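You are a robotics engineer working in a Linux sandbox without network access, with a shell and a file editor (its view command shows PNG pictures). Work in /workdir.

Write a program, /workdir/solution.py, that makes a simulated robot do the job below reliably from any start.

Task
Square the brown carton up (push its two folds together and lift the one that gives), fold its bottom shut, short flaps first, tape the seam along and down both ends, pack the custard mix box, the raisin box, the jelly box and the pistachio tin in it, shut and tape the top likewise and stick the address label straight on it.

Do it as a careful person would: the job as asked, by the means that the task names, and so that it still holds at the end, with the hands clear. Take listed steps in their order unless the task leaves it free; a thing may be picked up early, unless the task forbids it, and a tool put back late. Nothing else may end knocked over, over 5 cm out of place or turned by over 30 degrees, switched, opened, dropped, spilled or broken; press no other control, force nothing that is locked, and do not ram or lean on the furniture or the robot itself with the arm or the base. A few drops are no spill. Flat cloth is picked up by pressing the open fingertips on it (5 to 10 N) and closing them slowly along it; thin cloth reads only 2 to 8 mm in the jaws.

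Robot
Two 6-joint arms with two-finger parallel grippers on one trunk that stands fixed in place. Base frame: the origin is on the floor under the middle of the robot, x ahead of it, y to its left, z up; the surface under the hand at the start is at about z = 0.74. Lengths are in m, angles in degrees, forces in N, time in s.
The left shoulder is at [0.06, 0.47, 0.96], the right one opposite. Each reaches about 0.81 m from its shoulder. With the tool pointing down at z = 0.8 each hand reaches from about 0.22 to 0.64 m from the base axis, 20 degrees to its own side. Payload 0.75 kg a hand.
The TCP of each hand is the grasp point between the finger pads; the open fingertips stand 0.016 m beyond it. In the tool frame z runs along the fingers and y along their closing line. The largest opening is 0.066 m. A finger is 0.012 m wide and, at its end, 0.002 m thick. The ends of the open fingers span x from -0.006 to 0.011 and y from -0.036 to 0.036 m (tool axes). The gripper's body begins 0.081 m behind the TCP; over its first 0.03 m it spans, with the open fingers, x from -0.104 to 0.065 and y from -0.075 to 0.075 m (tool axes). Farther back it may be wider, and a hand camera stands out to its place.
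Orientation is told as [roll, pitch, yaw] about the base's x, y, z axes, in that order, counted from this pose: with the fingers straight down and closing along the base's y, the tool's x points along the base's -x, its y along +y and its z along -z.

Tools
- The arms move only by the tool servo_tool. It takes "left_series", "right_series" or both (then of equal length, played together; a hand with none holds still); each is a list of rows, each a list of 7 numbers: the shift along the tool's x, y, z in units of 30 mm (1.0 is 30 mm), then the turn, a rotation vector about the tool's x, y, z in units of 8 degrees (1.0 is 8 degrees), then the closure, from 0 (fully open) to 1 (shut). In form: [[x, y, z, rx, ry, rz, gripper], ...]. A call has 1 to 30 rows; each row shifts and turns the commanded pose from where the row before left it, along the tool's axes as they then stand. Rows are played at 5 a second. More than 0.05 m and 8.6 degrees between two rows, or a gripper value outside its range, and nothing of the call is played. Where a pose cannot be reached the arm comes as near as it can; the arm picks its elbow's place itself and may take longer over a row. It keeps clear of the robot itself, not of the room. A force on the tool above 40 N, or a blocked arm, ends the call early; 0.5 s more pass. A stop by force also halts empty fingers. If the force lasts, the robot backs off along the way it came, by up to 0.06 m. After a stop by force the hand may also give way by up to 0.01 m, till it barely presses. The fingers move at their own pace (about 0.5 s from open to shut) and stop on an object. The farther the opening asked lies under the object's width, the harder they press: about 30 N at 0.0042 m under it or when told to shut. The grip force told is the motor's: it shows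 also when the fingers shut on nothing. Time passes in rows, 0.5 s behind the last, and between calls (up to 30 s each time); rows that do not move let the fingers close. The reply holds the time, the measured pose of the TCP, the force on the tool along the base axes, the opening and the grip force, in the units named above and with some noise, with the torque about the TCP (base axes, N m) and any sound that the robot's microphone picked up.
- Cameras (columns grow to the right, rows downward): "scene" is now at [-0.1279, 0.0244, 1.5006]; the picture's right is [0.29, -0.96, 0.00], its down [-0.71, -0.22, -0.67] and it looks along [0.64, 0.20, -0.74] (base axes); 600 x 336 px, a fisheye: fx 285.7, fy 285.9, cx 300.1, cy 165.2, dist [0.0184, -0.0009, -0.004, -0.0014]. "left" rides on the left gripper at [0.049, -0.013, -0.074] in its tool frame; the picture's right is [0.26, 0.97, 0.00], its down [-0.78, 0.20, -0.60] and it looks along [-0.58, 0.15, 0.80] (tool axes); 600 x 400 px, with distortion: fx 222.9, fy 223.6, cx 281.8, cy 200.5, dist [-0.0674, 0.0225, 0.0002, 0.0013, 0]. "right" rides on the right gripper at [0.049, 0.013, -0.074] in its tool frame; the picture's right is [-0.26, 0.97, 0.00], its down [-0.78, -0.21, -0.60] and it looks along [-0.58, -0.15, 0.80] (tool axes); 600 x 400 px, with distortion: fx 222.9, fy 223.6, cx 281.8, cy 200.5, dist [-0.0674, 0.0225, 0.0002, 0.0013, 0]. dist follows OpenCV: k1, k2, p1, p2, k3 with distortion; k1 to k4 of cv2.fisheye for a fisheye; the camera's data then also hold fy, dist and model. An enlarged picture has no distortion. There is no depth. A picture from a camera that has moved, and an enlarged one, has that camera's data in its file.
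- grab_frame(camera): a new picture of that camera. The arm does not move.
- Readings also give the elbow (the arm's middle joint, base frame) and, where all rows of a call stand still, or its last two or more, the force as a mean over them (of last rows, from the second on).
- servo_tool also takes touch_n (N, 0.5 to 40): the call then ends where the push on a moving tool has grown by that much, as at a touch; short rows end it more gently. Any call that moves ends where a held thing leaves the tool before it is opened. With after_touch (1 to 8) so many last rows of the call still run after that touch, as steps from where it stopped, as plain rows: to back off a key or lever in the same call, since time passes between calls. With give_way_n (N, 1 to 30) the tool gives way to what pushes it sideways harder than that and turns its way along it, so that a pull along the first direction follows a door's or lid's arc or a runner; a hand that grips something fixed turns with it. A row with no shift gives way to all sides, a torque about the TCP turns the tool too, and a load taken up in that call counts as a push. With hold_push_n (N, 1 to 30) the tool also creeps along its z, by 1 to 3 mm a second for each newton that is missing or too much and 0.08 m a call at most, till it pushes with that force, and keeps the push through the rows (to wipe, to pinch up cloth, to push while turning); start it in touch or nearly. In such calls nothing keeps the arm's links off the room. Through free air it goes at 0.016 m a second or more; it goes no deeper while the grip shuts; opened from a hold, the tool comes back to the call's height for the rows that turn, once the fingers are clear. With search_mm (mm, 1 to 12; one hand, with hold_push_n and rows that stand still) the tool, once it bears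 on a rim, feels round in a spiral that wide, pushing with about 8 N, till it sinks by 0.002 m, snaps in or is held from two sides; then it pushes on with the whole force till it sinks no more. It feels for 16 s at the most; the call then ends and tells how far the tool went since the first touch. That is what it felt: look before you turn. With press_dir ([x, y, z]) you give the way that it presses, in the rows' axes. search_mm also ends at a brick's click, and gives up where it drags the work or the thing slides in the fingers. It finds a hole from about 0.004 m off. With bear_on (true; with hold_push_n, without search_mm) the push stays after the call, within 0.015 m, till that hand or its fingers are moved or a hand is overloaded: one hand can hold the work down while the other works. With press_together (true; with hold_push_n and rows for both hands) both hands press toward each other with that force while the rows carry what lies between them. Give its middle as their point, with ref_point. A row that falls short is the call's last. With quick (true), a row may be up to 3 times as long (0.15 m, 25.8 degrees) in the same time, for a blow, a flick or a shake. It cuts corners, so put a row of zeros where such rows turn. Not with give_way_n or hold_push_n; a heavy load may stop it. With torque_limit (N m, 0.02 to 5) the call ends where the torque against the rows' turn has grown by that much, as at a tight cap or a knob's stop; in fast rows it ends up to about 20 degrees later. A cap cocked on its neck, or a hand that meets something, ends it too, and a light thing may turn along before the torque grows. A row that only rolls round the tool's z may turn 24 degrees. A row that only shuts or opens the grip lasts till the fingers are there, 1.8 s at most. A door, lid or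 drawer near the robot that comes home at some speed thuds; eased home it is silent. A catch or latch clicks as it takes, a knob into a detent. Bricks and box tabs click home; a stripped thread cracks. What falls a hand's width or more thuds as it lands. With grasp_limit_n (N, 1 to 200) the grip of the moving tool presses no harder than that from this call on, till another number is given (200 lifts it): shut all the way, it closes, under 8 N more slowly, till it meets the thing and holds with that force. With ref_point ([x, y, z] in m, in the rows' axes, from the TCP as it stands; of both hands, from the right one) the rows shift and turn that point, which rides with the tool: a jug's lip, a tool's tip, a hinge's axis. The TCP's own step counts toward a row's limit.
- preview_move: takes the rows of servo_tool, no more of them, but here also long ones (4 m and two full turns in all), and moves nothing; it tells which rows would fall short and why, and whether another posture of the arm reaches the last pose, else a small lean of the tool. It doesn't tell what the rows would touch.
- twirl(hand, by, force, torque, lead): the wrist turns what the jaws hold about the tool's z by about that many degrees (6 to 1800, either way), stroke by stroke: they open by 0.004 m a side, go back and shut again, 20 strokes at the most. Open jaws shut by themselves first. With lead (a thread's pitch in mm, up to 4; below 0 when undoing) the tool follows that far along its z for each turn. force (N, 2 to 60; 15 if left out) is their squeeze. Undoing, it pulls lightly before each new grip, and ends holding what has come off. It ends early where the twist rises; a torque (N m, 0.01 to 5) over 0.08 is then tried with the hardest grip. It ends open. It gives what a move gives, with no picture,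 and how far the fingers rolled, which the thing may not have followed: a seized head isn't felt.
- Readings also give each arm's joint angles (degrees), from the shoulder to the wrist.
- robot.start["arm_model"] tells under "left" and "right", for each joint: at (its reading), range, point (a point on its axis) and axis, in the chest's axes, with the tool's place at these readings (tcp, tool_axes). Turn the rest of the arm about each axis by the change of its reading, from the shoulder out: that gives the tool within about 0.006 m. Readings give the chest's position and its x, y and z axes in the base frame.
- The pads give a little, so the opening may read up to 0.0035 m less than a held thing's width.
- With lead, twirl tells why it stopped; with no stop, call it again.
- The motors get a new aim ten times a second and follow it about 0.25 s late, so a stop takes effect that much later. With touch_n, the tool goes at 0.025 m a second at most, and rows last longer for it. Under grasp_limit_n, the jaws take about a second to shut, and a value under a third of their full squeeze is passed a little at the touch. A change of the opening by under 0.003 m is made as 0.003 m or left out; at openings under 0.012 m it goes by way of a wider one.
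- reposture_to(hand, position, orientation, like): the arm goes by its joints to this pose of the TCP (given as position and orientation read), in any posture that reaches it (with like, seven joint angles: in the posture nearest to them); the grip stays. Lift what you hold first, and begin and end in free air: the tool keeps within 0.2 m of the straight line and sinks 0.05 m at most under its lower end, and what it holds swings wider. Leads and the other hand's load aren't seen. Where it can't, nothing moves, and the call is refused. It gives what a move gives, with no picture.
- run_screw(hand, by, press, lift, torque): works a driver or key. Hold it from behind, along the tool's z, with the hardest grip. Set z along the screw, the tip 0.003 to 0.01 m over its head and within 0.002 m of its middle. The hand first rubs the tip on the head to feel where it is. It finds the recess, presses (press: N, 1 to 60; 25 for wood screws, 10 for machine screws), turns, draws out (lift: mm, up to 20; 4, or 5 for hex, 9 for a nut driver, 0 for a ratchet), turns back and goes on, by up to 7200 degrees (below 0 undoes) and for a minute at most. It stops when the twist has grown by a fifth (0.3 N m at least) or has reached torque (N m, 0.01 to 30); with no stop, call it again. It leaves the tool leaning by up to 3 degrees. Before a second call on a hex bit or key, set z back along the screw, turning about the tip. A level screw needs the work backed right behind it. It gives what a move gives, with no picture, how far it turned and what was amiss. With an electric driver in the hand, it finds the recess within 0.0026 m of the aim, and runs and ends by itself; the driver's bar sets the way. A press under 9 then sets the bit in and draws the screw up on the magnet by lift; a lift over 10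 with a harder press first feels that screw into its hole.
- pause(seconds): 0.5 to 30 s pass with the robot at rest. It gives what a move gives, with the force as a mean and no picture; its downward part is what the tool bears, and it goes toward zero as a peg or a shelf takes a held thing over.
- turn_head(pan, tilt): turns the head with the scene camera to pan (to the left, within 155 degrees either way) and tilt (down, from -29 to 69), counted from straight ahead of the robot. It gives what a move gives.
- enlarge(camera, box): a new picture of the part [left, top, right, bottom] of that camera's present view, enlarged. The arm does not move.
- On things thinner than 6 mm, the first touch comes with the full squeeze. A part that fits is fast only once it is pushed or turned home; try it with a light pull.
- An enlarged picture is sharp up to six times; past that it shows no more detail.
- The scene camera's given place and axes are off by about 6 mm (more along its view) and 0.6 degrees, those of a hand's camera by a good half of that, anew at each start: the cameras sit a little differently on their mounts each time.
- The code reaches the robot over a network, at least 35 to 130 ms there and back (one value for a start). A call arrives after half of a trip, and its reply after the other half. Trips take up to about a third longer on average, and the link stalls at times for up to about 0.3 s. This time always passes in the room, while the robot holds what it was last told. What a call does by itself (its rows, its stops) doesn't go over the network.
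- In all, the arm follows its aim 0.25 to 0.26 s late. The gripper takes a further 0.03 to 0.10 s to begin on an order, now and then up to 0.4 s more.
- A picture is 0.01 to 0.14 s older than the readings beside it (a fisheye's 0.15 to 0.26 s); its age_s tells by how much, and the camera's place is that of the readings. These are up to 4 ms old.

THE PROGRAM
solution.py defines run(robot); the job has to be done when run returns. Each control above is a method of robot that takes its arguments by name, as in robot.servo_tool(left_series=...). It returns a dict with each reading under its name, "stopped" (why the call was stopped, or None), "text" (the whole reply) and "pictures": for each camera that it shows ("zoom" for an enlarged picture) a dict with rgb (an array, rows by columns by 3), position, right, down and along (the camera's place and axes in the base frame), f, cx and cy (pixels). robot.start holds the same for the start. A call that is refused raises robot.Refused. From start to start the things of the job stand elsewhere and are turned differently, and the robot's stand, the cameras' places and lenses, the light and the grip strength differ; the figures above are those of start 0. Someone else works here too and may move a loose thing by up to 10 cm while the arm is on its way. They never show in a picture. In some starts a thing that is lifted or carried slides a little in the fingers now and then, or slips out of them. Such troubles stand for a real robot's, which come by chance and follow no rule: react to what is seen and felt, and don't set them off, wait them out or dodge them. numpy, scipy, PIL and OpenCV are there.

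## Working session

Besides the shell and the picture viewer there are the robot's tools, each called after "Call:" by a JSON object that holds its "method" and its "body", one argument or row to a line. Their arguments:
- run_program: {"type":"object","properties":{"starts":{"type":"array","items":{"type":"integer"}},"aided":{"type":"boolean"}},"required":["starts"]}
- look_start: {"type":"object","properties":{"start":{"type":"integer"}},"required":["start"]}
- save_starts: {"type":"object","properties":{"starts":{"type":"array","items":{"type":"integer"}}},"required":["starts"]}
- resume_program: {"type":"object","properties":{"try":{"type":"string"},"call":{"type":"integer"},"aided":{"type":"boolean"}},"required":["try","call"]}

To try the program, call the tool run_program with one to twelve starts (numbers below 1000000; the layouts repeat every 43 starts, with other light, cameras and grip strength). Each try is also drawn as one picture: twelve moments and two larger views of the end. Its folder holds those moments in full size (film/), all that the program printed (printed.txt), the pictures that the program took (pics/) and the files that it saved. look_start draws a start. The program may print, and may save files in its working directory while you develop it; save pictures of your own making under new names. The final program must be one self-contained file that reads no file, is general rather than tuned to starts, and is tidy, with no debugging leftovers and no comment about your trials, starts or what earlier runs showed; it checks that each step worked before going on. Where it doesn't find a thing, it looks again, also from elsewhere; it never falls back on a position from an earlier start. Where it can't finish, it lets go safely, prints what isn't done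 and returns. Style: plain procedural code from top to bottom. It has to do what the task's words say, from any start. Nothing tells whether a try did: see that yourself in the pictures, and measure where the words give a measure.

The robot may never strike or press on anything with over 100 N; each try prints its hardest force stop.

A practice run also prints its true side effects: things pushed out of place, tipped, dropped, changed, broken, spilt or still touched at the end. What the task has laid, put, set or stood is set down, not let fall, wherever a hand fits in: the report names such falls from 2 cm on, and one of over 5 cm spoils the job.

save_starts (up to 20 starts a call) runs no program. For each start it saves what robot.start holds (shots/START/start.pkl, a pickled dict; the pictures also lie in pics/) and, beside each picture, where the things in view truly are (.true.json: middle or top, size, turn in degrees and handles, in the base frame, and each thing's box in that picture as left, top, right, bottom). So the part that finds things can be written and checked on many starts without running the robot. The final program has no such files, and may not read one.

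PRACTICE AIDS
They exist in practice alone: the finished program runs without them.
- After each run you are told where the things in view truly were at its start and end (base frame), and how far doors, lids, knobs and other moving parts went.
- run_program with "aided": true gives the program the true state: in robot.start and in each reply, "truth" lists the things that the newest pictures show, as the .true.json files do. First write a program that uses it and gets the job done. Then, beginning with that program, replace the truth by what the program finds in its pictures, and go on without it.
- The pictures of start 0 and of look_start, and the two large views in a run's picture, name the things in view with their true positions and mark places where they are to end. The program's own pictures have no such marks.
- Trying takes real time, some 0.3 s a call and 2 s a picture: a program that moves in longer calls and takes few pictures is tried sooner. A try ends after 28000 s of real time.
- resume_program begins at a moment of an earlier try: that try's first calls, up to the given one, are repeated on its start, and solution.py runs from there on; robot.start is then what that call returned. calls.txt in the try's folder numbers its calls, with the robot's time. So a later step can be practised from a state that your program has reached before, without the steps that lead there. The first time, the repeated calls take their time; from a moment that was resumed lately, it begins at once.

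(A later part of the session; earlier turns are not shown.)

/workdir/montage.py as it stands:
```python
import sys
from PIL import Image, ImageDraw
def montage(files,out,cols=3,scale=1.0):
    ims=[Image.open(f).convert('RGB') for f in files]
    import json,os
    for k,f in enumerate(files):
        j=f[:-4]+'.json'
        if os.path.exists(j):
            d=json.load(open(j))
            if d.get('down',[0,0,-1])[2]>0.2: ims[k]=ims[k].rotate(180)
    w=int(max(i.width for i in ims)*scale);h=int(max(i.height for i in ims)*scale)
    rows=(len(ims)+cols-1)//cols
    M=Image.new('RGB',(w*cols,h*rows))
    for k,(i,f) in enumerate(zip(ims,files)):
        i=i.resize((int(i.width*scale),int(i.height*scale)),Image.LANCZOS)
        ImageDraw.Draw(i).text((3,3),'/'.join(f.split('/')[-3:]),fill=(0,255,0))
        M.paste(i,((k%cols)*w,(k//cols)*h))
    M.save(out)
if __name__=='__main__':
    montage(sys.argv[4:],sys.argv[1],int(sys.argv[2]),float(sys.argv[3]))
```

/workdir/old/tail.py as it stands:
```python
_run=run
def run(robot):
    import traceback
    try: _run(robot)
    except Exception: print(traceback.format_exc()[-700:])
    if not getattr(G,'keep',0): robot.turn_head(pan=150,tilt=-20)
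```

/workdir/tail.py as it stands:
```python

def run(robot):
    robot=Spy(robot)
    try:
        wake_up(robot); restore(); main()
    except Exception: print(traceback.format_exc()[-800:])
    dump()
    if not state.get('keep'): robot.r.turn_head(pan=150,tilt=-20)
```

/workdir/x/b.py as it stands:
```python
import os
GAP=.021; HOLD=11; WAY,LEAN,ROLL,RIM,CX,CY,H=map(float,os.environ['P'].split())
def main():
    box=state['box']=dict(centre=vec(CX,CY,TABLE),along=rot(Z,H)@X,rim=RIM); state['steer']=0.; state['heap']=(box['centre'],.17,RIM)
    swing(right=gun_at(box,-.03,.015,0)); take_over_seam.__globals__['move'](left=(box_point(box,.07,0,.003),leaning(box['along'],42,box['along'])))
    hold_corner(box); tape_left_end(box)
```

```bash
cd /workdir && cat s/25_survey.py && cat x/drop.py && ls runs/121_start20 | head -50 && ls runs/121_start20/pics | tail -30
```

```text
# ---------------------------------------------------------------- the things and the first survey
# A place on the table is (x, y, heading).

GOODS = {'custard mix box': ('yellow', (0.095, 0.052, 0.042)), 'pistachio tin': ('green', (0.055, 0.055, 0.043)),
         'jelly box': ('red', (0.078, 0.05, 0.028)), 'raisin box': ('purple', (0.072, 0.046, 0.03))}
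BOARD, BOARD_SIZE = TABLE + 0.01, (0.24, 0.21)
GUN_SIDES = {'plate': (0.029, 0, 0), 'hub': (0.029, 0, 180), 'hub and handle': (0.027, -4, 180),
             'roll and handle': (0.049, -22, -90), 'roll and roller': (0.087, 49, -90)}
PARKED = {'left': (vec(0.33, 0.5, 1.0), DOWN), 'right': (vec(0.3, -0.64, 1.0), DOWN)}


def park(*hands):
    swing(**{hand: PARKED[hand] for hand in hands})


def frame_at(place, height=TABLE):
    """Middle and lengthwise direction of a thing at that place."""
    return vec(place[0], place[1], height), vec(cos(place[2]), sin(place[2]), 0)


def goods_size(name):
    """Length, width and height of a thing as it lies."""
    return vec(*GOODS[name][1])[[0, 2, 1] if name in state['on_side'] else [0, 1, 2]]


def goods_shape(name, place, foot):
    colour, size = GOODS[name][0], goods_size(name)
    top, along = frame_at(place, foot + size[2])
    lit = size - vec(0.0008, 0.0008, 0.002)
    return [(colour, drum(top, Z, lit[0] / 2 - 0.001, lit[2] - 0.001) if 'tin' in name else block(top, along, lit))]


def flat_shape(place):
    """The place is the middle between the two folds of the flat carton, and its heading points to the left one.

    A fourth number tells by what angle the tube has risen.
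    """
    middle, along = frame_at(place)
    angle = place[3] if len(place) > 3 else 2
    back, up = 0.15 * cos(angle), 0.15 * sin(angle)
    panels = [(0.13, (-0.03, 0.004), (0.179, 0.004)), (0.127, (0.18 - back, 0.005 + up), (0.179, 0.005)),
              (0.13, (-0.032 - back, 0.006 + up), (0.18 - back, 0.007 + up)), (0.127, (-0.03, 0.002), (-0.032 - back, 0.002 + up))]
    return [('brown', np.array([middle + along * u + np.cross(along, Z) * v + Z * z for u, z in ends for v in (-half, half)]))
            for half, *ends in panels[:len(place)]]


def board_shape(place):
    """The four edges of the board that the goods stand on."""
    middle, along = frame_at(place, BOARD - 0.002)
    return [('edge', block(middle + way * side * length / 2, np.cross(way, Z), (width, 0.006, 0.006)))
            for way, (length, width) in ((along, BOARD_SIZE), (np.cross(along, Z), BOARD_SIZE[::-1])) for side in (-1, 1)]


def gun_shape(middle, axes, hub=False):
    """The handle and the roll of tape, or only the red hub of that."""
    x, y, z = axes.T
    handle = np.array([middle + x * a + y * b + z * c
                       for a in (-0.1525, -0.0255) for b in (-0.0273, -0.0066) for c in (-0.014, 0.016)])
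    colour, radius, width = ('red', 0.036, 0.0005) if hub else ('orange', 0.0525, 0.0485)
    return [(colour, drum(middle + x * 0.0364 + y * 0.0096 + z * 0.027, z, radius, width)), ('red', handle)]


def lying_gun(place):
    """The gun as it lies on its plate, or as it has fallen."""
    height, pitch, roll = GUN_SIDES[state['gun_side']]
    return gun_shape(vec(place[0], place[1], TABLE + height), rot(Z, place[2]) @ rot(Y, pitch) @ rot(X, roll))


def survey_poses(hand, targets, count):
    """Poses that look at the targets from postures as unlike each other as may be."""
    options = []
    for target in targets:
        for bearing in range(0, 360, 45):
            for rise in (45, 72):
                for roll in range(20, 360, 60):
                    pose = looking_at(hand, target, rot(Z, bearing) @ (X * cos(rise) + Z * sin(rise)), 0.28, rot(Z, roll) @ X)
                    q = solve(hand, pose)
                    if (allowed(q) and 28 < q[4] < 112 and 40 < q[2] < 135 and np.abs(q[[3, 5]]).max() < 130
                            and 0.22 < pose[0][0] < 0.52 and clears(hand, q)):
                        options.append((q * (2, 2, 2, 1, 1, 0.6), pose))
    chosen = [min(options, key=lambda option: option[0][3] ** 2 + option[0][5] ** 2)]
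    while len(chosen) < count:
        chosen.append(max(options, key=lambda option: min(np.linalg.norm(option[0] - q) for q, _ in chosen)))
    return [pose for _, pose in sorted(chosen, key=lambda option: option[0][5])]


def shape_of(name, place):
    if name in GOODS:
        return goods_shape(name, place, BOARD)
    return flat_shape(place) if name == 'carton' else lying_gun(place)


def find_thing(name, near=None):
    """Place of a thing as it lies at the start, sought near its last place or over its part of the table."""
    region, reach, headings = {'carton': ((0.4, -0.15, 90), 0.3, range(0, 180, 6)),
                               'tape gun': ((0.45, -0.52, 0), 0.3, range(0, 360, 10))
                               }.get(name, ((0.38, 0.2, 0), 0.33, range(0, 180, 10)))
    guess, reach = (vec(*region), reach) if near is None else (near, 0.13)
    return find(name, lambda place: shape_of(name, place), guess, reach=reach, headings=headings)


def calibrate(pictures, places):
    """Finds how the joints and the cameras stand off their readings, and with that the places of the things."""
    def unpack(numbers):
        return (dict(zip(HANDS, numbers[:12].reshape(2, 6))), dict(zip(HANDS + ('scene',), numbers[12:30].reshape(3, 6))),
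                dict(zip(places, numbers[30:].reshape(-1, 3))))

    def scene(numbers):
        offsets, mounts, spots = unpack(numbers)
        shape = [solid for name, place in spots.items() for solid in shape_of(name, place)]
        return [(placed(p, mounts[p['camera']], offsets.get(p['camera'])), shape) for p in pictures]

    guess = np.concatenate([np.zeros(30)] + list(places.values()))
    spread = ([0.4, 0.4, 0.4, 1, 1.5, 3.5] * 2 + ([0.002] * 3 + [0.3] * 3) * 2 + [0.005] * 3 + [0.5] * 3
              + [0.01, 0.01, 5] * len(places))
    numbers, share, _ = fit(scene, guess, spread, (0.025, 0.02, 0.012, 0.008, 0.005, 0.004))
    return unpack(numbers), share


def table_goes_on(start, way, width):
    """How far the table goes on from a point in that direction, seen over that width to either side."""
    picture, steps = grab('scene'), np.arange(0, 0.2, 0.002)
    grid = start + way * steps[:, None, None] + np.cross(Z, way) * np.arange(-width, width, 0.01)[:, None]
    bright = np.nanpercentile(sample(picture['pale'], project(picture, grid)), 80, axis=1) > 0.65
    return steps[max(np.cumprod(bright).sum() - 1, 0)]


def off_edge(place):
    """The place, moved ahead along the left arm's reach where the table stands far off."""
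    return np.append(place[:2] + vec(1, 0.7) * np.clip(state['edge'] - 0.255, 0, 0.07), place[2:])


def survey():
    """Finds the things, and looks at them with both hands to learn where the hands truly are."""
    park(*HANDS)
    turn_head(-4, 52)
    state['edge'] = 0.4 - table_goes_on(vec(0.4, -0.1, TABLE), -X, 0.4)
    print('edge', state['edge'])
    places = {name: find_thing(name) for name in (*GOODS, 'carton', 'tape gun')}
    for _ in range(3):
        goods = vec(*np.mean([places[name][:2] for name in GOODS], 0), BOARD + 0.02)
        carton, gun = frame_at(places['carton'])[0], frame_at(places['tape gun'], TABLE + 0.03)[0]
        pictures = []
        for hand, targets in (('left', [goods, (goods + carton) / 2]), ('right', [carton, gun, (goods + carton) / 2])):
            for pose in survey_poses(hand, targets, 7):
                swing(**{hand: pose}, wait=3)
                pictures.append(grab(hand))
            park(hand)
        whole = grab('scene')
        pictures += [enlarge(whole, goods, 0.19), enlarge(whole, carton, 0.24), enlarge(whole, gun, 0.19)]
        moved = [name for name in places if not lies_at(pictures[-3:], shape_of(name, places[name]))]
        places.update({name: find_thing(name, places[name]) for name in moved})
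        if moved:
            continue
        (offsets, mounts, spots), share = calibrate(pictures, places)
        print('CAL', share, offsets, mounts)
        if share > 0.55:
            state.update(mounts=mounts, places=spots, goods={name: np.append(spots[name], BOARD) for name in GOODS})
            for hand in HANDS:
                arms[hand].update(offset=offsets[hand], joints=arms[hand]['joints'] + offsets[hand])
                arms[hand]['aim'] = chain(hand, arms[hand]['joints'])[0]
            return
    raise RuntimeError('the pictures of the hands and the head do not agree')


def lies_at(pictures, shape, least=0.35):
    """Whether the pictures show the shape where it is thought to be."""
    shift, share, count = measure(pictures, lambda shift: [(colour, corners + vec(*shift, 0)) for colour, corners in shape],
                                  (0, 0), (0.005, 0.005), (0.006, 0.004))
    print('  lies', np.round(shift * 1000, 1), round(share, 2), count)
    return share > least and count > 10 and np.linalg.norm(shift) < 0.004
def tidy():
    right_fallen_gun()
    if not is_home(state['places']['tape gun']): take_gun(); put_gun_back()
def drop_once(rng,box):
    take_gun()
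    tips,axes=gun_grip(state['gun_home'])
    legs=[((tips+Z*0.2,axes),on_gun_way(tips,axes)),(on_gun_way(tips,axes),gun_at(box,-0.21,0.03,-20)),(gun_at(box,-0.21,0.03,-20),gun_at(box,-0.15,-0.04,-55)),
          (gun_at(box,-0.2,0.1,-10),on_gun_way(tips,axes,0.05)),(on_gun_way(tips,axes,0.05),(tips+Z*0.2,axes))]
    k=rng.integers(5); s=rng.uniform(0,0.9); a,b=legs[k]
    swing(right=between(a,b,s),turn=8,wait=1)
    arms['right']['grip']=0.56
    try: move(right=between(a,b,s+0.1),speed=0.02,wait=3)
    except RuntimeError: pass
    at=ints(read_pose('right')[0]*1000)
    release('right'); pause(2); aim_at_reading('right'); move(right=shifted('right',Z*0.03)); park('right'); TR.pop('red tape gun'); grab('scene')
    print(f'DROP [{CALL[0]}] leg {k} {s:.1f} tips {at} ->', gun_truth())
def main():
    stages(0,3); state['keep']=False
    achieve('stand',bring_to,BENCH); box=state['box']
    rng=np.random.default_rng(int(state['places']['tape gun'][0]*1e6))
    for k in range(4):
        if not attempt('drop',drop_once,rng,dict(box,rim=(BOTTOM_UP,UPRIGHT)[rng.integers(2)])): recover()
        ok=False
        for _ in range(2):
            ok=attempt('tidy',tidy)
            if ok or not recover(): break
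        print('TIDY',CALL[0],ok,gun_truth(),np.round(state['gun_home'],3),fl(box))
        if not ok: return
calls.txt
dat.pkl
film
film.png
log.txt
pics
printed.txt
seen_01.jpg
seen_02.jpg
seen_03.jpg
seen_04.jpg
seen_05.jpg
seen_06.jpg
seen_07.jpg
seen_08.jpg
seen_09.jpg
seen_10.jpg
seen_100.jpg
seen_101.jpg
seen_102.jpg
seen_103.jpg
seen_104.jpg
seen_105.jpg
seen_106.jpg
seen_107.jpg
seen_108.jpg
seen_109.jpg
seen_11.jpg
seen_110.jpg
seen_111.jpg
seen_112.jpg
seen_113.jpg
seen_114.jpg
seen_115.jpg
seen_116.jpg
seen_117.jpg
seen_118.jpg
seen_119.jpg
seen_12.jpg
seen_120.jpg
seen_121.jpg
seen_122.jpg
seen_123.jpg
seen_124.jpg
seen_125.jpg
seen_126.jpg
seen_127.jpg
seen_128.jpg
seen_129.jpg
seen_13.jpg
355_right.json
355_right.png
356_right.json
356_right.png
357_right.json
357_right.png
358_right.json
358_right.png
359_right.json
359_right.png
362_right.json
362_right.png
363_right.json
363_right.png
364_right.json
364_right.png
365_right.json
365_right.png
366_right.json
366_right.png
368_right.json
368_right.png
369_right.json
369_right.png
370_right.json
370_right.png
371_right.json
371_right.png
372_right.json
372_right.png
```

```bash
cd /workdir && tail -25 runs/121_start20/printed.txt | cut -c1-220; ls runs/121_start20/pics/*.png | awk -F/ '{print $NF}' | awk -F_ '$1>220 && $1<290' | tr '\n' ' '; echo; tail -12 runs/121_start6/printed.txt | cut -c1-220; cat b.py; cat dbg.py
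```

```text
223_right.png 227_right.png 242_scene.png 244_right.png 245_right.png 246_right.png 247_right.png 248_right.png 250_right.png 251_right.png 252_right.png 253_right.png 254_right.png 263_right.png 264_right.png 265_right.png 266_right.png 267_right.png 269_right.png 270_right.png 271_right.png 272_right.png 273_right.png 275_right.png 276_right.png 277_right.png 278_right.png 279_right.png 282_right.png 283_right.png 284_right.png 285_right.png 286_right.png 288_right.png 289_right.png 
#!/usr/bin/env python3
"""b.py EXPERIMENT [RUN CALL]: build solution.py; CALL counts as in the log of that run; prints the resume arguments"""
import sys,glob,pickle,os,re
def rundir(n): return glob.glob(f"/workdir/runs/{n}" if "_" in n else f"/workdir/runs/{int(n):03d}_*")[0]
def load(n):
    f=open(rundir(n)+'/dat.pkl','rb'); o=[]
    while True:
        try: o.append(pickle.load(f))
        except EOFError: return o
def offset(n):
    m=re.search(r'^BASE=(\d+)',open(rundir(n)+'/solution.py').read(),re.M); return int(m.group(1)) if m else 0
def sources(): return ''.join(open(f).read()+'\n\n' for f in sorted(glob.glob('/workdir/s/*.py')))
if __name__=='__main__':
    src=sources()+open('dbg.py').read()
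    for f in sys.argv[1].split(','): src+=open('x/'+f+'.py').read()
    if len(sys.argv)>2:
        assert int(sys.argv[3])<=load(sys.argv[2])[-1][0], 'beyond the end'
        d=[x for x in load(sys.argv[2]) if x[0]<=int(sys.argv[3])][-1]; base=offset(sys.argv[2])+int(sys.argv[3])
        src+=f"\nBASE={base}\nSAVED='{pickle.dumps((d[1],d[4],d[3])).hex()}'\n"; pickle.dump(d,open('/tmp/from.pkl','wb'))
        print('resume',os.path.basename(rundir(sys.argv[2])),base)
    elif os.path.exists('/tmp/from.pkl'): os.remove('/tmp/from.pkl')
    src+=open('tail.py').read(); compile(src,'s','exec'); open('solution.py','w').write(src)

# ======== debugging layer
import pickle, traceback, copy
np.set_printoptions(precision=4, suppress=True, linewidth=220)
_log=open('log.txt','w'); _dat=open('dat.pkl','wb'); TR={}; CALL=[0]
def print(*a):
    _log.write(' '.join(str(x) for x in a)+'\n'); _log.flush()
class Spy:
    def __init__(s,r): s.r=r; s.start=r.start; s.Refused=r.Refused; s.take(r.start)
    def take(s,r):
        if 'truth' in r: TR.update({t['name']:t for t in r['truth']})
    def __getattr__(s,n):
        def f(**k):
            dump()
            r=getattr(s.r,n)(**k); CALL[0]+=1; s.take(r)
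            short=[(a,b) for a,b in r.items() if 'out of reach' in a]
            if short: print('SHORT',CALL[0],short)
            if r.get('stopped'): print('STOP',CALL[0],r['stopped'][:110])
            std=('heard','right joints','left joints','time_s','left_','right_','chest','head','pictures','text','truth','stopped','taken')
            o={a:b for a,b in r.items() if not a.startswith(std+('stops so far',))}
            if o and n!='enlarge': print('   R',CALL[0],str(o)[:200])
            return r
        return f
def dump():
    if 'reply' in state:
        keep={k:v for k,v in state.items() if k not in('robot','reply') and not k.startswith('pic')}
        pickle.dump((CALL[0],copy.deepcopy(arms),{k:v for k,v in state['reply'].items() if k not in('pictures','text','arm_model')},dict(TR),keep),_dat); _dat.flush()
LAST={}
def ints(v): return ','.join(str(int(round(x))) for x in v)
def brief(tag='',*quiet):
    if quiet: return
    s=f'[{CALL[0]}] {tag}'
    for h in HANDS:
        p,R=read_pose(h); c=arms[h]['aim']
        if np.linalg.norm(LAST.get(h,0)-c[0])>1e-4: s+=f' |{h[0]} '+ints((p-Z*TABLE)*1000)+' e'+ints((p-c[0])*1000)+' F'+ints(read_force(h))
        LAST[h]=c[0]
    print(s)
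def T(n=''): return TR['brown carton'+(' '+n if n else '')]
def has(n): return 'brown carton '+n in TR
def wall():
    for n,t in TR.items():
        if 'wall' in n: return t['now'] if 'back' not in n else round(180-t['now'],1)
def fl(w='bottom'):
    if isinstance(w,dict): w='top' if w['rim']<.15 else 'bottom'
    if not has('inside'): return ''
    return ' '.join(f"{n[0]}={T(n+f' {w} flap')['now']:.0f}" for n in('left','right','front','back') if has(n+f' {w} flap'))+f" w={wall()} c={ints(vec(*T('inside')['top'])*1000)} {T('inside')['yaw']:.0f}"
def truebox():
    t=T('inside'); u=vec(-cos(t['yaw']),-sin(t['yaw']),0); u*=np.sign(u[1]); c=vec(*t['top']); c[2]=TABLE
    return c+u*(-.075*cos(wall())),u,np.cross(u,Z)
def tr(*names):
    for n,t in TR.items():
        if not names or any(x in n for x in names): print('   T',{k:v for k,v in t.items() if k not in('box','shut_open','moves')})
def shot(point,half=70,cam='scene'):
    p=grab(cam); return enlarge(p,point,half/p['f']*np.linalg.norm(point-p['position']))
def restore():
    if 'SAVED' in globals():
        a,k,t=pickle.loads(bytes.fromhex(SAVED)); [arms[h].update(a[h]) for h in a]; state.update(k)
        for n,v in t.items(): TR.setdefault(n,v)
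        if state.get('gun_home') is None: state.pop('gun_home',None)
def tbox(rim):
    c,u,_=truebox(); return dict(centre=c,along=u,rim=rim)

NSEEN=[0]
def seen(p,shape_at,numbers,share,count):
    shape=shape_at(numbers); im=p['rgb'].copy(); f,n=contour(p,shape,4)
    if f:
        for u,v in project(p,contour_points(shape,f)): cv2.circle(im,(int(round(u)),int(round(v))),1,(0,255,255),-1)
    NSEEN[0]+=1; cv2.imwrite(f'seen_{NSEEN[0]:02}.jpg',im[...,::-1]); numbers=np.array(numbers)
    print(f'[{CALL[0]}] seen {NSEEN[0]} {p["camera"]}',ints(numbers[:2]*1000),np.round(numbers[2:],1),f'{share:.2f}',count)

def gun_note(tag):
    if 'red tape gun' not in TR or 'box' not in state: return brief(tag)
    t=TR['red tape gun']; c=vec(*t['centre']); d=unit(c-vec(*t['handles'][0])); P,R=read_pose('right'); hint=R@held_gun(state['gun'])[1][:,2]; best=None
    for a in np.arange(0,360,.5):
        n=rot(d,a)@unit(np.cross(d,X+Y*.1)); gx=rot(n,-10.3)@d
        e=abs(np.degrees(np.arccos(np.clip(n[2],-1,1)))-t['tilt'])+2*(1-n@hint)+abs(wrap(heading(gx)-t['yaw'],180))*.02
        if best is None or e<best[0]: best=(e,np.column_stack([gx,np.cross(n,gx),n]))
    M=best[1]; b,u,a=truebox(); o=c+M@(ROLLER*(1,1,0))-b-Z*state['box']['rim']; e=P-arms['right']['aim'][0]; E=np.array([u,a,Z])
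    print(f"[{CALL[0]}] {tag} true={ints(E@o*1000)} dR={ints(rotvec((R@held_gun(state['gun'])[1]).T@M))} c={ints(b[:2]*1000)}")
def read_force(hand): return vec(*state['reply'][hand + '_force'])
def box_axes(box): return np.array([box['along'],np.cross(box['along'],Z),Z])
def gun_truth():
    if 'red tape gun' not in TR: return 'unseen'
    t=TR['red tape gun']; d=vec(*t['centre'])-vec(*t['handles'][0])
    return f"c={ints(vec(*t['centre'])*1000)} yaw={t['yaw']} tilt={t['tilt']} hd={heading(d):.0f} hz={t['handles'][0][2]}"
```

```bash
cd /workdir && cat s/10_base.py
```

```text
import cv2
import numpy as np
from scipy import ndimage, optimize
from scipy.spatial.transform import Rotation

X, Y, Z = np.eye(3)
HANDS = ('left', 'right')
SIDE = {'left': 1, 'right': -1}
TABLE = 0.74

state = {}
arms = {}


# ---------------------------------------------------------------- geometry

def vec(*values):
    return np.array(values, float)


def unit(v):
    return v / np.linalg.norm(v)


def sin(degrees):
    return np.sin(np.radians(degrees))


def cos(degrees):
    return np.cos(np.radians(degrees))


def rot(axis, degrees):
    return Rotation.from_rotvec(unit(axis) * np.radians(degrees)).as_matrix()


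def rotvec(matrix):
    return np.degrees(Rotation.from_matrix(matrix).as_rotvec())


def heading(v):
    return np.degrees(np.arctan2(v[1], v[0]))


def wrap(degrees, period=360):
    return (degrees + period / 2) % period - period / 2


def tool_axes(z, x):
    """Tool axes with the fingers along z and the camera's side towards x."""
    z = unit(z)
    x = unit(x - z * (z @ x))
    return np.column_stack([x, np.cross(z, x), z])


# ---------------------------------------------------------------- arm model
# A pose is (place of the fingertips, tool axes).

DOWN = np.diag([-1.0, 1.0, -1.0])
UPPER_ARM, FOREARM, HAND, TIP = 0.3059, 0.3, 0.2157, 0.016
JOINT_LOW = vec(-172, -102, 5, -172, -103, -172)
JOINT_HIGH = vec(172, 68, 175, 172, 124, 172)
JOINT_LAG = vec(0.1, 0.66, 0.37, 0.2, 0.22, 0.15)
JOINT_STIFFNESS = vec(68, 240, 220, 55, 70, 10)
OUTLINE = np.array([(x, side * y, z) for side in (-1, 1) for x, y, z in (
    (0, 0.036, 0), (0.066, 0.025, -0.086), (0.066, 0.025, -0.116), (0, 0.08, -0.097), (0, 0.08, -0.141),
    (-0.106, 0.025, -0.097), (-0.106, 0.025, -0.166), (0.03, 0.03, -0.25), (-0.03, 0.03, -0.25))])


def shoulder(hand):
    return vec(0.06, 0.47 * SIDE[hand], 0.96)


def joint_signs(hand):
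    return vec(-SIDE[hand], 1, 1, -SIDE[hand], 1, -SIDE[hand])


def chain(hand, joints):
    """Pose, joint axes and points on those axes at these joint angles."""
    q = joints * joint_signs(hand)
    waist = rot(Z, q[0])
    elbow = shoulder(hand) + waist @ rot(Y, q[1] + 11.31) @ Z * UPPER_ARM
    forearm = waist @ rot(Y, q[1] + q[2] - 90)
    wrist = elbow + forearm @ X * FOREARM
    bent = forearm @ rot(X, q[3]) @ rot(Y, q[4])
    axes = np.array([Z, waist @ Y, waist @ Y, forearm @ X, bent @ Y, bent @ X])
    points = np.array([shoulder(hand), shoulder(hand), elbow, wrist, wrist, wrist])
    pose = (wrist + bent @ X * HAND, bent @ rot(X, q[5]) @ rot(Y, -90) @ DOWN)
    return pose, axes * joint_signs(hand)[:, None], points


def flip(joints):
    """The same pose with the wrist bent the other way."""
    return joints * vec(1, 1, 1, 1, -1, 1) + vec(0, 0, 0, 180, 0, 180)


def solve(hand, pose, near=None):
    """Joint angles for a pose: nearest to `near`, else with the wrist bent down."""
    wrist = pose[0] - HAND * pose[1][:, 2] - shoulder(hand)
    out, far = np.hypot(wrist[0], wrist[1]), np.linalg.norm(wrist)
    if far > UPPER_ARM + FOREARM - 0.004:
        return None
    lean = np.arctan2(out, wrist[2]) - np.arccos(
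        (UPPER_ARM ** 2 + far ** 2 - FOREARM ** 2) / (2 * UPPER_ARM * far))
    pitch = np.degrees(np.arctan2(UPPER_ARM * np.cos(lean) - wrist[2], out - UPPER_ARM * np.sin(lean)))
    lift = np.degrees(lean) - 11.31
    rest = (rot(Z, heading(wrist)) @ rot(Y, pitch)).T @ pose[1] @ DOWN @ rot(Y, 90)
    roll, bend, twist = Rotation.from_matrix(rest).as_euler('XYX', degrees=True)
    q = vec(heading(wrist), lift, pitch + 90 - lift, roll, bend, twist) * joint_signs(hand)
    if near is None:
        return q
    return min((near + wrap(c - near) for c in (q, flip(q))), key=lambda c: np.abs(c - near).sum())


def allowed(joints):
    return joints is not None and (joints > JOINT_LOW).all() and (joints < JOINT_HIGH).all()


def in_reach(hand, point, axes, held=np.zeros(3), reach=0.582):
    """The pose that brings the fingertips, or a held point, there; the hand leans towards its shoulder as far as that takes."""
    back, arm = shoulder(hand) - point, held + Z * HAND
    for lean in range(46):
        leant = rot(np.cross(back, axes @ arm), lean) @ axes
        if np.linalg.norm(back + leant @ arm) < reach:
            break
    return point - leant @ held, leant


# ---------------------------------------------------------------- moving

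def note(reply):
    state.update(reply=reply, heard=state['heard'] + reply.get('heard', ''))
    return reply


def told_joints(hand):
    return np.delete(state['reply'][hand + '_joint angles'], 2)


def told_pose(hand):
    axes = Rotation.from_euler('xyz', state['reply'][hand + '_orientation'], degrees=True).as_matrix() @ DOWN
    return vec(*state['reply'][hand + '_position']) + axes[:, 2] * TIP, axes


def corrected(hand, pose, joints, offset):
    """Where a pose that rides on the hand truly is, when the joints stand off their readings by `offset`."""
    (told, told_axes), (true, true_axes) = chain(hand, joints)[0], chain(hand, joints + offset)[0]
    turn = true_axes @ told_axes.T
    return true + turn @ (pose[0] - told), turn @ pose[1]


def read_joints(hand):
    return told_joints(hand) + arms[hand]['offset']


def read_pose(hand):
    return corrected(hand, told_pose(hand), told_joints(hand), arms[hand]['offset'])


def read_gap(hand):
    return state['reply'][hand + '_finger_gap']


def aim_at_reading(hand):
    arms[hand].update(aim=read_pose(hand), joints=read_joints(hand), way=np.zeros(6), push=np.zeros(3))


def rest_at_reading(hand):
    """After a stop, the robot counts its rows from the measured pose."""
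    aim_at_reading(hand)
    arms[hand]['sent'] = told_pose(hand)


def wake_up(robot):
    state.update(robot=robot, heard='', heap=(np.zeros(3), 0, 0), guesses=[], label=None, board=None, tried_folds=False,
                 dropped=set(), on_side=set(), gun_side='plate', stacks={-1: 0, 1: 0}, strips=[], fresh_tape=False,
                 mounts={camera: np.zeros(6) for camera in HANDS + ('scene',)})
    note(robot.start)
    for hand in HANDS:
        arms[hand] = {'grip': 0.0, 'sag': vec(0, -0.3, 0.05, 0, -0.14, 0), 'push': np.zeros(3),
                      'point': np.zeros(3), 'load': np.zeros((1, 3)), 'offset': np.zeros(6), 'holds': None}
        rest_at_reading(hand)


def step_count(a, b, speed, turn):
    steps = max(np.linalg.norm(b[0] - a[0]) / speed, np.linalg.norm(rotvec(a[1].T @ b[1])) / turn)
    return max(1, int(np.ceil(steps - 1e-6)))


def between(a, b, share):
    turn = Rotation.from_rotvec(np.radians(rotvec(a[1].T @ b[1])) * share).as_matrix()
    return a[0] + (b[0] - a[0]) * share, a[1] @ turn


def row_between(a, b, grip):
    shift = (b[0] - b[1][:, 2] * TIP) - (a[0] - a[1][:, 2] * TIP)
    return [float(v) for v in (*(a[1].T @ shift / 0.03), *(rotvec(a[1].T @ b[1]) / 8), grip)]


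def commands(hand, path, push):
    """Poses that lead the soft, sticking joints along the path while the tip pushes."""
    arm = arms[hand]
    joints, way, poses = arm['joints'], arm['way'].copy(), []
    mark = read_joints(hand) if not arm['push'].any() and not push.any() else joints
    for count, pose in enumerate(path, 1):
        joints = solve(hand, pose, joints)
        if not allowed(joints):
            raise RuntimeError(f'the {hand} hand cannot reach {np.round(pose[0], 3)}')
        moving = np.abs(joints - mark) > 0.15
        way, mark = np.where(moving, np.sign(joints - mark), way), np.where(moving, joints, mark)
        _, axes, points = chain(hand, joints)
        force = arm['push'] + (push - arm['push']) * count / len(path)
        give = np.degrees(np.cross(axes, pose[0] + pose[1] @ arm['point'] - points) @ force / JOINT_STIFFNESS)
        poses.append(chain(hand, joints - arm['offset'] + way * JOINT_LAG + arm['sag'] + give)[0])
    return poses, joints, way


def play(paths, free=True, push=None, **options):
    """Plays one pose a row, and tells whether it got through untouched. In free air the lag is learned as sag."""
    push = {hand: (push or {}).get(hand, np.zeros(3)) for hand in paths}
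    plans = {hand: commands(hand, paths[hand], push[hand]) for hand in paths}
    sent = {hand: [arms[hand]['sent']] for hand in paths}
    for stage in zip(*(plans[hand][0] for hand in paths)):
        steps = max(step_count(sent[hand][-1], goal, 0.046, 8.4) for hand, goal in zip(paths, stage))
        for hand, goal in zip(paths, stage):
            sent[hand] += [between(sent[hand][-1], goal, k / steps) for k in range(1, steps + 1)]
    for first in range(0, len(sent[hand]) - 1, 30):
        poses = {hand: sent[hand][first:first + 31] for hand in paths}
        series = {hand + '_series': [row_between(a, b, arms[hand]['grip']) for a, b in zip(part, part[1:])]
                  for hand, part in poses.items()}
        stopped = note(state['robot'].servo_tool(**series, **options))['stopped']
        if not stopped and any('out of reach' in key for key in state['reply']):
            rest = skip_ahead(paths, push)
            return not rest[hand] or play(rest, free, push, **options)
        for hand, part in poses.items():
            arms[hand]['sent'] = part[-1]
            if stopped:
                rest_at_reading(hand)
            if stopped and "on the row's line" in stopped:
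                way = unit(part[-1][0] - part[0][0])
                arms[hand]['sent'] = (part[0][0] + way * (way @ (told_pose(hand)[0] - part[0][0])), part[-1][1])
                return False
        if stopped:
            raise RuntimeError(f'a move was {stopped}')
    for hand in paths:
        arm = arms[hand]
        arm.update(aim=paths[hand][-1], joints=plans[hand][1], way=plans[hand][2], push=push[hand])
        lag = arm['joints'] - read_joints(hand)
        if free and not push[hand].any() and np.abs(lag).max() < 6:
            arm['sag'] = arm['sag'] + 0.8 * np.clip(lag, -2.5, 2.5)
    return True


def skip_ahead(paths, push):
    """Takes the arms by their joints past a row that a straight wrist has not followed. Gives the rest of the paths."""
    misses = sum(np.array([step_count(read_pose(hand), pose, 0.003, 0.7) for pose in paths[hand]]) for hand in paths)
    done = misses.argmin() + 3
    for hand in paths:
        reposture(hand, commands(hand, paths[hand][:done], push[hand])[1])
    return {hand: paths[hand][done:] for hand in paths}


def as_lists(left, right):
    goals = {hand: goal for hand, goal in zip(HANDS, (left, right)) if goal is not None}
    goals = {hand: goal if isinstance(goal, list) else [goal] for hand, goal in goals.items()}
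    longest = max(len(goal) for goal in goals.values())
    return {hand: goal + goal[-1:] * (longest - len(goal)) for hand, goal in goals.items()}


def move(left=None, right=None, speed=0.03, turn=7, wait=1, **options):
    """Straight lines through the given poses; speed and turn are per row."""
    goals = as_lists(left, right)
    paths = {hand: [arms[hand]['aim']] for hand in goals}
    for stage in zip(*goals.values()):
        steps = max(step_count(paths[hand][-1], goal, speed, turn) for hand, goal in zip(goals, stage))
        for hand, goal in zip(goals, stage):
            start = paths[hand][-1]
            paths[hand] += [between(start, goal, k / steps) for k in range(1, steps + 1)]
    return play({hand: path[1:] + path[-1:] * wait for hand, path in paths.items()}, **options)


def approach(hand, pose):
    """Goes there gently, and tells whether it got through untouched. Joints that turn round feel like a touch at first."""
    start = arms[hand]['aim']
    move(**{hand: between(start, pose, min(0.5, 0.01 / np.linalg.norm(pose[0] - start[0])))}, speed=0.006, wait=0)
    return move(**{hand: pose}, speed=0.006, touch_n=9)


def clears(hand, joints):
    """Whether the hand and its load pass over the things on the table."""
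    place, axes = chain(hand, joints)[0]
    points = place + np.vstack([OUTLINE, arms[hand]['load']]) @ axes.T
    middle, radius, top = state['heap']
    near = np.linalg.norm((points - middle)[:, :2], axis=1) < radius
    return (points[:, 2] > TABLE + np.where(near, max(top + 0.025, 0.11), 0.11)).all()


def swing(left=None, right=None, turn=7, wait=1, flipped=(), **options):
    """Even joint motion to the given poses: up, over the things on the table and down."""
    goals = {hand: goal for hand, goal in zip(HANDS, (left, right)) if goal is not None}
    ends, paths = {}, {}
    for hand, goal in goals.items():
        end = solve(hand, goal)
        ends[hand] = wrap(flip(end)) if hand in flipped and end is not None else end
        if not allowed(ends[hand]):
            raise RuntimeError(f'the {hand} hand cannot reach {np.round(goal[0], 3)}')
    steps = max(max(step_count(arms[hand]['aim'], goal, 0.03, turn),
                    int(np.abs(ends[hand] - arms[hand]['joints']).max() / turn) + 1) for hand, goal in goals.items())
    lift = vec(0, -1.5, 0, 0, 0, 0)
    for hand in goals:
        line = np.linspace(arms[hand]['joints'], ends[hand], steps + 1)
        need = np.array([next((k for k in range(30) if clears(hand, q + lift * k) or not allowed(q + lift * (k + 1))), 30)
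                         for q in line])
        need = (need[None] - np.abs(np.arange(steps + 1)[None] - np.arange(steps + 1)[:, None])).max(1)
        route = [line[0] + lift * k for k in range(2, need[0], 2)] + list(line + need[:, None] * lift)
        paths[hand] = [chain(hand, q)[0] for q in route + [line[-1] + lift * k for k in range(need[-1] - 1, -1, -2)]]
        paths[hand].append(goals[hand])
    longest = max(len(path) for path in paths.values()) + wait - 1
    play({hand: path + path[-1:] * (longest - len(path)) for hand, path in paths.items()}, **options)
    for hand in goals:
        if np.abs(read_joints(hand) - ends[hand]).max() > 45:
            reposture(hand, ends[hand])


def reposture(hand, joints):
    told = joints - arms[hand]['offset']
    place, axes = chain(hand, told)[0]
    note(state['robot'].reposture_to(
        hand=hand, position=(place - axes[:, 2] * TIP).tolist(), like=np.insert(told, 2, 0).tolist(),
        orientation=Rotation.from_matrix(axes @ DOWN).as_euler('xyz', degrees=True).tolist()))
    arms[hand].update(aim=chain(hand, joints)[0], sent=(place, axes), joints=joints, way=np.zeros(6))


def shifted(hand, shift):
    return in_reach(hand, arms[hand]['aim'][0] + shift, arms[hand]['aim'][1], reach=0.596)


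def settle(*hands):
    """Takes out what is left of the lag, in free air."""
    for _ in range(2):
        late = [h for h in hands if np.linalg.norm(read_pose(h)[0] - arms[h]['aim'][0]) > 0.002]
        if late:
            move(**{hand: arms[hand]['aim'] for hand in late})


def jaws(left=None, right=None, **options):
    """Sets the closure, 0 open to 1 shut, and leaves the arms as they are."""
    series = {}
    for hand, closure in zip(HANDS, (left, right)):
        if closure is not None:
            arms[hand]['grip'] = float(closure)
            series[hand + '_series'] = [[0.0] * 6 + [float(closure)]]
    if note(state['robot'].servo_tool(**series, **options))['stopped']:
        for name in series:
            rest_at_reading(name.split('_')[0])


def release(hand, closure=0):
    jaws(**{hand: closure})
    arms[hand].update(holds=None, point=np.zeros(3), load=np.zeros((1, 3)))


def pause(seconds):
    note(state['robot'].pause(seconds=seconds))


# ---------------------------------------------------------------- cameras

def turn_head(pan, tilt):
    note(state['robot'].turn_head(pan=float(pan), tilt=float(tilt)))


def placed(picture, mount, offset=None):
    """The picture with its camera where it truly is; a mount is a shift and a turn in the camera's own axes."""
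    pose = picture['told']
    if picture['camera'] in HANDS:
        pose = corrected(picture['camera'], pose, picture['joints'], offset)
    frame = pose[1] @ picture['frame']
    axes = frame @ Rotation.from_rotvec(np.radians(mount[3:])).as_matrix() @ frame.T @ pose[1]
    return dict(picture, position=pose[0] + frame @ mount[:3], right=axes[:, 0], down=axes[:, 1], along=axes[:, 2])


def received(picture, camera, whole=None):
    axes = np.column_stack([picture['right'], picture['down'], picture['along']])
    axes = Rotation.from_matrix(axes).as_matrix()
    picture = dict(picture, camera=camera, told=(vec(*picture['position']), axes),
                   frame=np.eye(3) if whole is None else axes.T @ whole['told'][1],
                   joints=told_joints(camera) if camera in HANDS else None)
    picture = placed(picture, state['mounts'][camera], arms[camera]['offset'] if camera in HANDS else None)
    return develop(picture, None if whole is None else whole['white'])


def grab(camera):
    return received(state['robot'].grab_frame(camera=camera)['pictures'][camera], camera)


def project(picture, points):
    offset = np.asarray(points) - picture['position']
    x, y, z = offset @ picture['right'], offset @ picture['down'], offset @ picture['along']
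    k = picture.get('dist')
    if picture.get('model') == 'fisheye':
        radius = np.hypot(x, y) + 1e-12
        angle = np.arctan2(radius, z)
        scale = angle * np.polyval([k[3], k[2], k[1], k[0], 1], angle ** 2) / radius
        a, b = x * scale, y * scale
    else:
        a, b = x / np.maximum(z, 1e-3), y / np.maximum(z, 1e-3)
        if picture.get('model') == 'radial':
            r2 = np.minimum(a * a + b * b, 6)
            scale = np.polyval([k[4], k[1], k[0], 1], r2)
            a, b = (a * scale + 2 * k[2] * a * b + k[3] * (r2 + 2 * a * a),
                    b * scale + k[2] * (r2 + 2 * b * b) + 2 * k[3] * a * b)
    return np.stack([picture['cx'] + picture['f'] * a, picture['cy'] + picture.get('fy', picture['f']) * b], -1)


def enlarge(picture, point, radius):
    """A sharper picture of what lies within that radius of a point."""
    height, width = picture['rgb'].shape[:2]
    half = np.clip(radius * picture['f'] / np.linalg.norm(point - picture['position']), 20, height / 2 - 1)
    u, v = np.clip(project(picture, point), half, (width - half, height - half))
    box = [int(u - half), int(v - half), int(u + half), int(v + half)]
    zoom = state['robot'].enlarge(camera=picture['camera'], box=box)['pictures']['zoom']
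    return received(zoom, picture['camera'], picture)
```

```bash
cd /workdir && grep -n '^\[2[3-5][0-9]\] seen\|TROUBLE' runs/121_start20/log.txt | cut -c1-160 | head -30; python3 montage.py v/m.png 3 0.7 runs/121_start20/pics/{244,250,263,269,275,282}_right.png
```

```text
111:[233] seen 56 right 448,-319 [101.4] 0.32 42
112:[234] seen 57 right 493,-514 [284.6] 0.38 51
113:[235] seen 58 right 494,-514 [282.5] 0.44 58
114:[236] seen 59 right 470,-519 [262.3] 0.28 30
115:[237] seen 60 right 462,-549 [284.9] 0.14 20
116:[239] seen 61 right 487,-516 [263.6] 0.29 38
117:[240] seen 62 right 492,-514 [284.2] 0.39 51
118:[241] seen 63 right 494,-514 [282.4] 0.40 53
119:[242] seen 64 right 470,-518 [262.4] 0.22 23
120:[243] seen 65 right 461,-564 [274.6] 0.09 13
121:[245] seen 66 right 481,-524 [261.9] 0.37 34
122:[246] seen 67 right 477,-516 [276.2] 0.31 27
123:[247] seen 68 right 490,-523 [279.1] 0.81 64
124:[248] seen 69 right 464,-515 [259.5] 0.51 40
125:[249] seen 70 right 446,-581 [9.9] 0.12 9
126:[251] seen 71 right 487,-514 [263.8] 0.31 40
127:[252] seen 72 right 493,-512 [284.4] 0.40 53
128:[253] seen 73 right 494,-513 [282.7] 0.42 56
129:[254] seen 74 right 469,-517 [261.4] 0.25 26
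130:[255] seen 75 right 460,-560 [274.3] 0.06 9
131:[257] seen 76 right 524,-531 [279.3] 0.33 43
132:[258] seen 77 right 491,-534 [279.3] 0.42 43
133:[259] seen 78 right 489,-522 [279.6] 0.44 43
149:TROUBLE [279] tidy: the tape gun is not to be seen find_fallen_gun:1658<right_fallen_gun:1680<tidy:2337<attempt:2178
189:TROUBLE [338] tidy: the tape gun is not to be seen find_fallen_gun:1658<right_fallen_gun:1680<tidy:2337<attempt:2178
```

View /workdir/v/m.png

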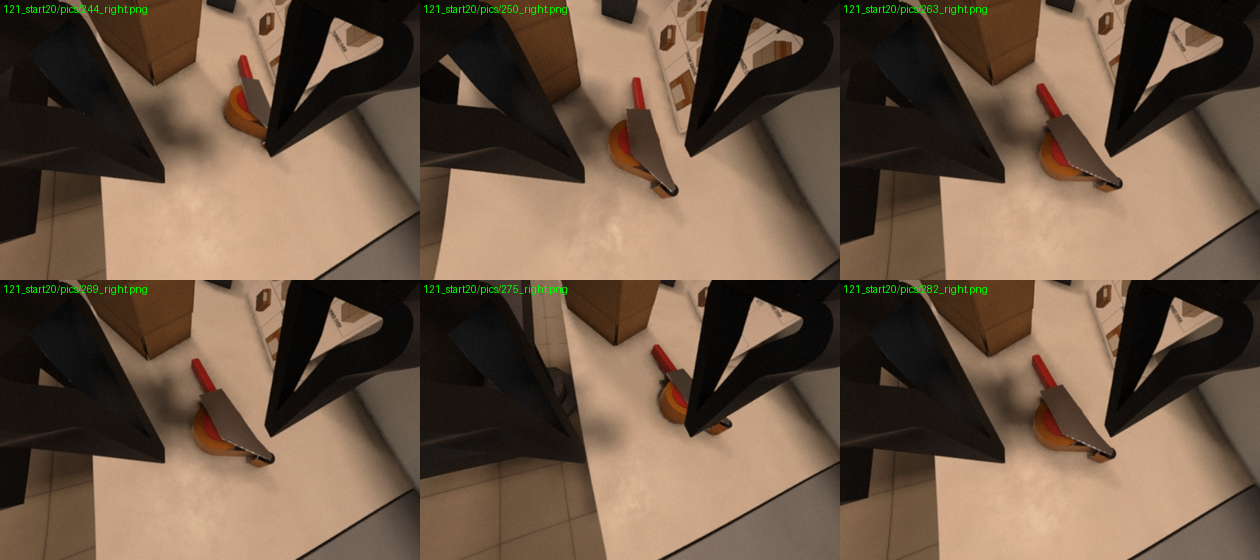

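```bash
cd /workdir && python3 montage.py v/m.png 3 0.8 runs/121_start20/seen_{58,63,68,73,78,77}.jpg; grep -n 'DROP\|TIDY' runs/121_start20/log.txt | cut -c1-200; grep -n 'seen' runs/121_start6/log.txt | tail -42 | cut -c1-100
```

```text
60:DROP [142] leg 0 0.1 tips 473,-557,970 -> c=392,-489,789 yaw=-1.0 tilt=90 hd=-1 hz=0.771
94:TIDY 193 True c=504,-552,769 yaw=-19.0 tilt=0 hd=-8 hz=0.769 [ 0.515 -0.562 -5.689] l=0 r=-0 f=0 b=-1 w=89.4 c=383,-200,916 -57
99:DROP [213] leg 1 0.4 tips 512,-460,1044 -> c=601,-411,767 yaw=-100.0 tilt=176 hd=-110 hz=0.761
190:TIDY 349 False c=501,-513,767 yaw=-79.0 tilt=176 hd=-90 hz=0.761 [ 0.515 -0.562 -5.689] l=0 r=-0 f=0 b=-1 w=89.4 c=383,-200,916 -57
211:[399] seen 145 right 533,-361 [87.8] 0.34 49
212:[400] seen 146 right 535,-355 [88.2] 0.39 58
213:[401] seen 147 right 524,-357 [83.9] 0.17 26
214:TROUBLE [402] tidy: the tape gun is not to be seen find_fallen_gun:1658<right_fallen_gun:1680<ti
215:[415] seen 148 right 490,-521 [250.6] 0.29 38
216:[416] seen 149 right 490,-528 [266.2] 0.34 44
217:[417] seen 150 right 497,-521 [268.3] 0.48 62
218:[418] seen 151 right 479,-522 [251.9] 0.22 23
219:[419] seen 152 right 454,-560 [259.8] 0.12 18
220:[421] seen 153 right 490,-520 [250.7] 0.28 36
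221:[422] seen 154 right 491,-527 [265.6] 0.31 39
222:[423] seen 155 right 497,-519 [267.7] 0.39 50
223:[424] seen 156 right 476,-521 [250.] 0.19 19
224:[425] seen 157 right 453,-564 [259.] 0.09 14
225:[427] seen 158 right 484,-529 [249.5] 0.39 35
226:[428] seen 159 right 492,-527 [270.5] 0.47 43
227:[429] seen 160 right 494,-529 [266.2] 0.71 60
228:[430] seen 161 right 471,-533 [248.9] 0.38 29
229:[431] seen 162 right 431,-569 [323.1] 0.16 21
230:[433] seen 163 right 490,-518 [250.5] 0.27 35
231:[434] seen 164 right 497,-518 [268.7] 0.31 40
232:[435] seen 165 right 492,-527 [265.4] 0.41 51
233:[436] seen 166 right 476,-520 [249.6] 0.18 17
234:[437] seen 167 right 453,-563 [260.1] 0.09 13
235:[439] seen 168 right 529,-518 [267.9] 0.29 36
236:[440] seen 169 right 538,-355 [85.9] 0.29 36
237:[441] seen 170 right 491,-527 [266.] 0.46 42
238:[442] seen 171 right 507,-513 [268.3] 0.25 23
239:[445] seen 172 right 491,-519 [250.6] 0.26 33
240:[446] seen 173 right 491,-527 [265.9] 0.33 42
241:[447] seen 174 right 497,-521 [267.2] 0.31 40
242:[448] seen 175 right 477,-521 [250.4] 0.22 21
243:[449] seen 176 right 455,-563 [255.6] 0.07 11
244:[451] seen 177 right 526,-513 [267.4] 0.32 52
245:[452] seen 178 right 534,-360 [87.1] 0.37 52
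246:[453] seen 179 right 493,-529 [266.9] 0.36 57
247:[454] seen 180 right 484,-518 [253.5] 0.15 22
248:[457] seen 181 right 501,-335 [86.9] 0.39 56
249:[458] seen 182 right 533,-362 [87.7] 0.28 41
250:[459] seen 183 right 535,-355 [88.] 0.39 58
251:[460] seen 184 right 525,-357 [83.2] 0.15 24
252:TROUBLE [461] tidy: the tape gun is not to be seen find_fallen_gun:1658<right_fallen_gun:1680<ti
```

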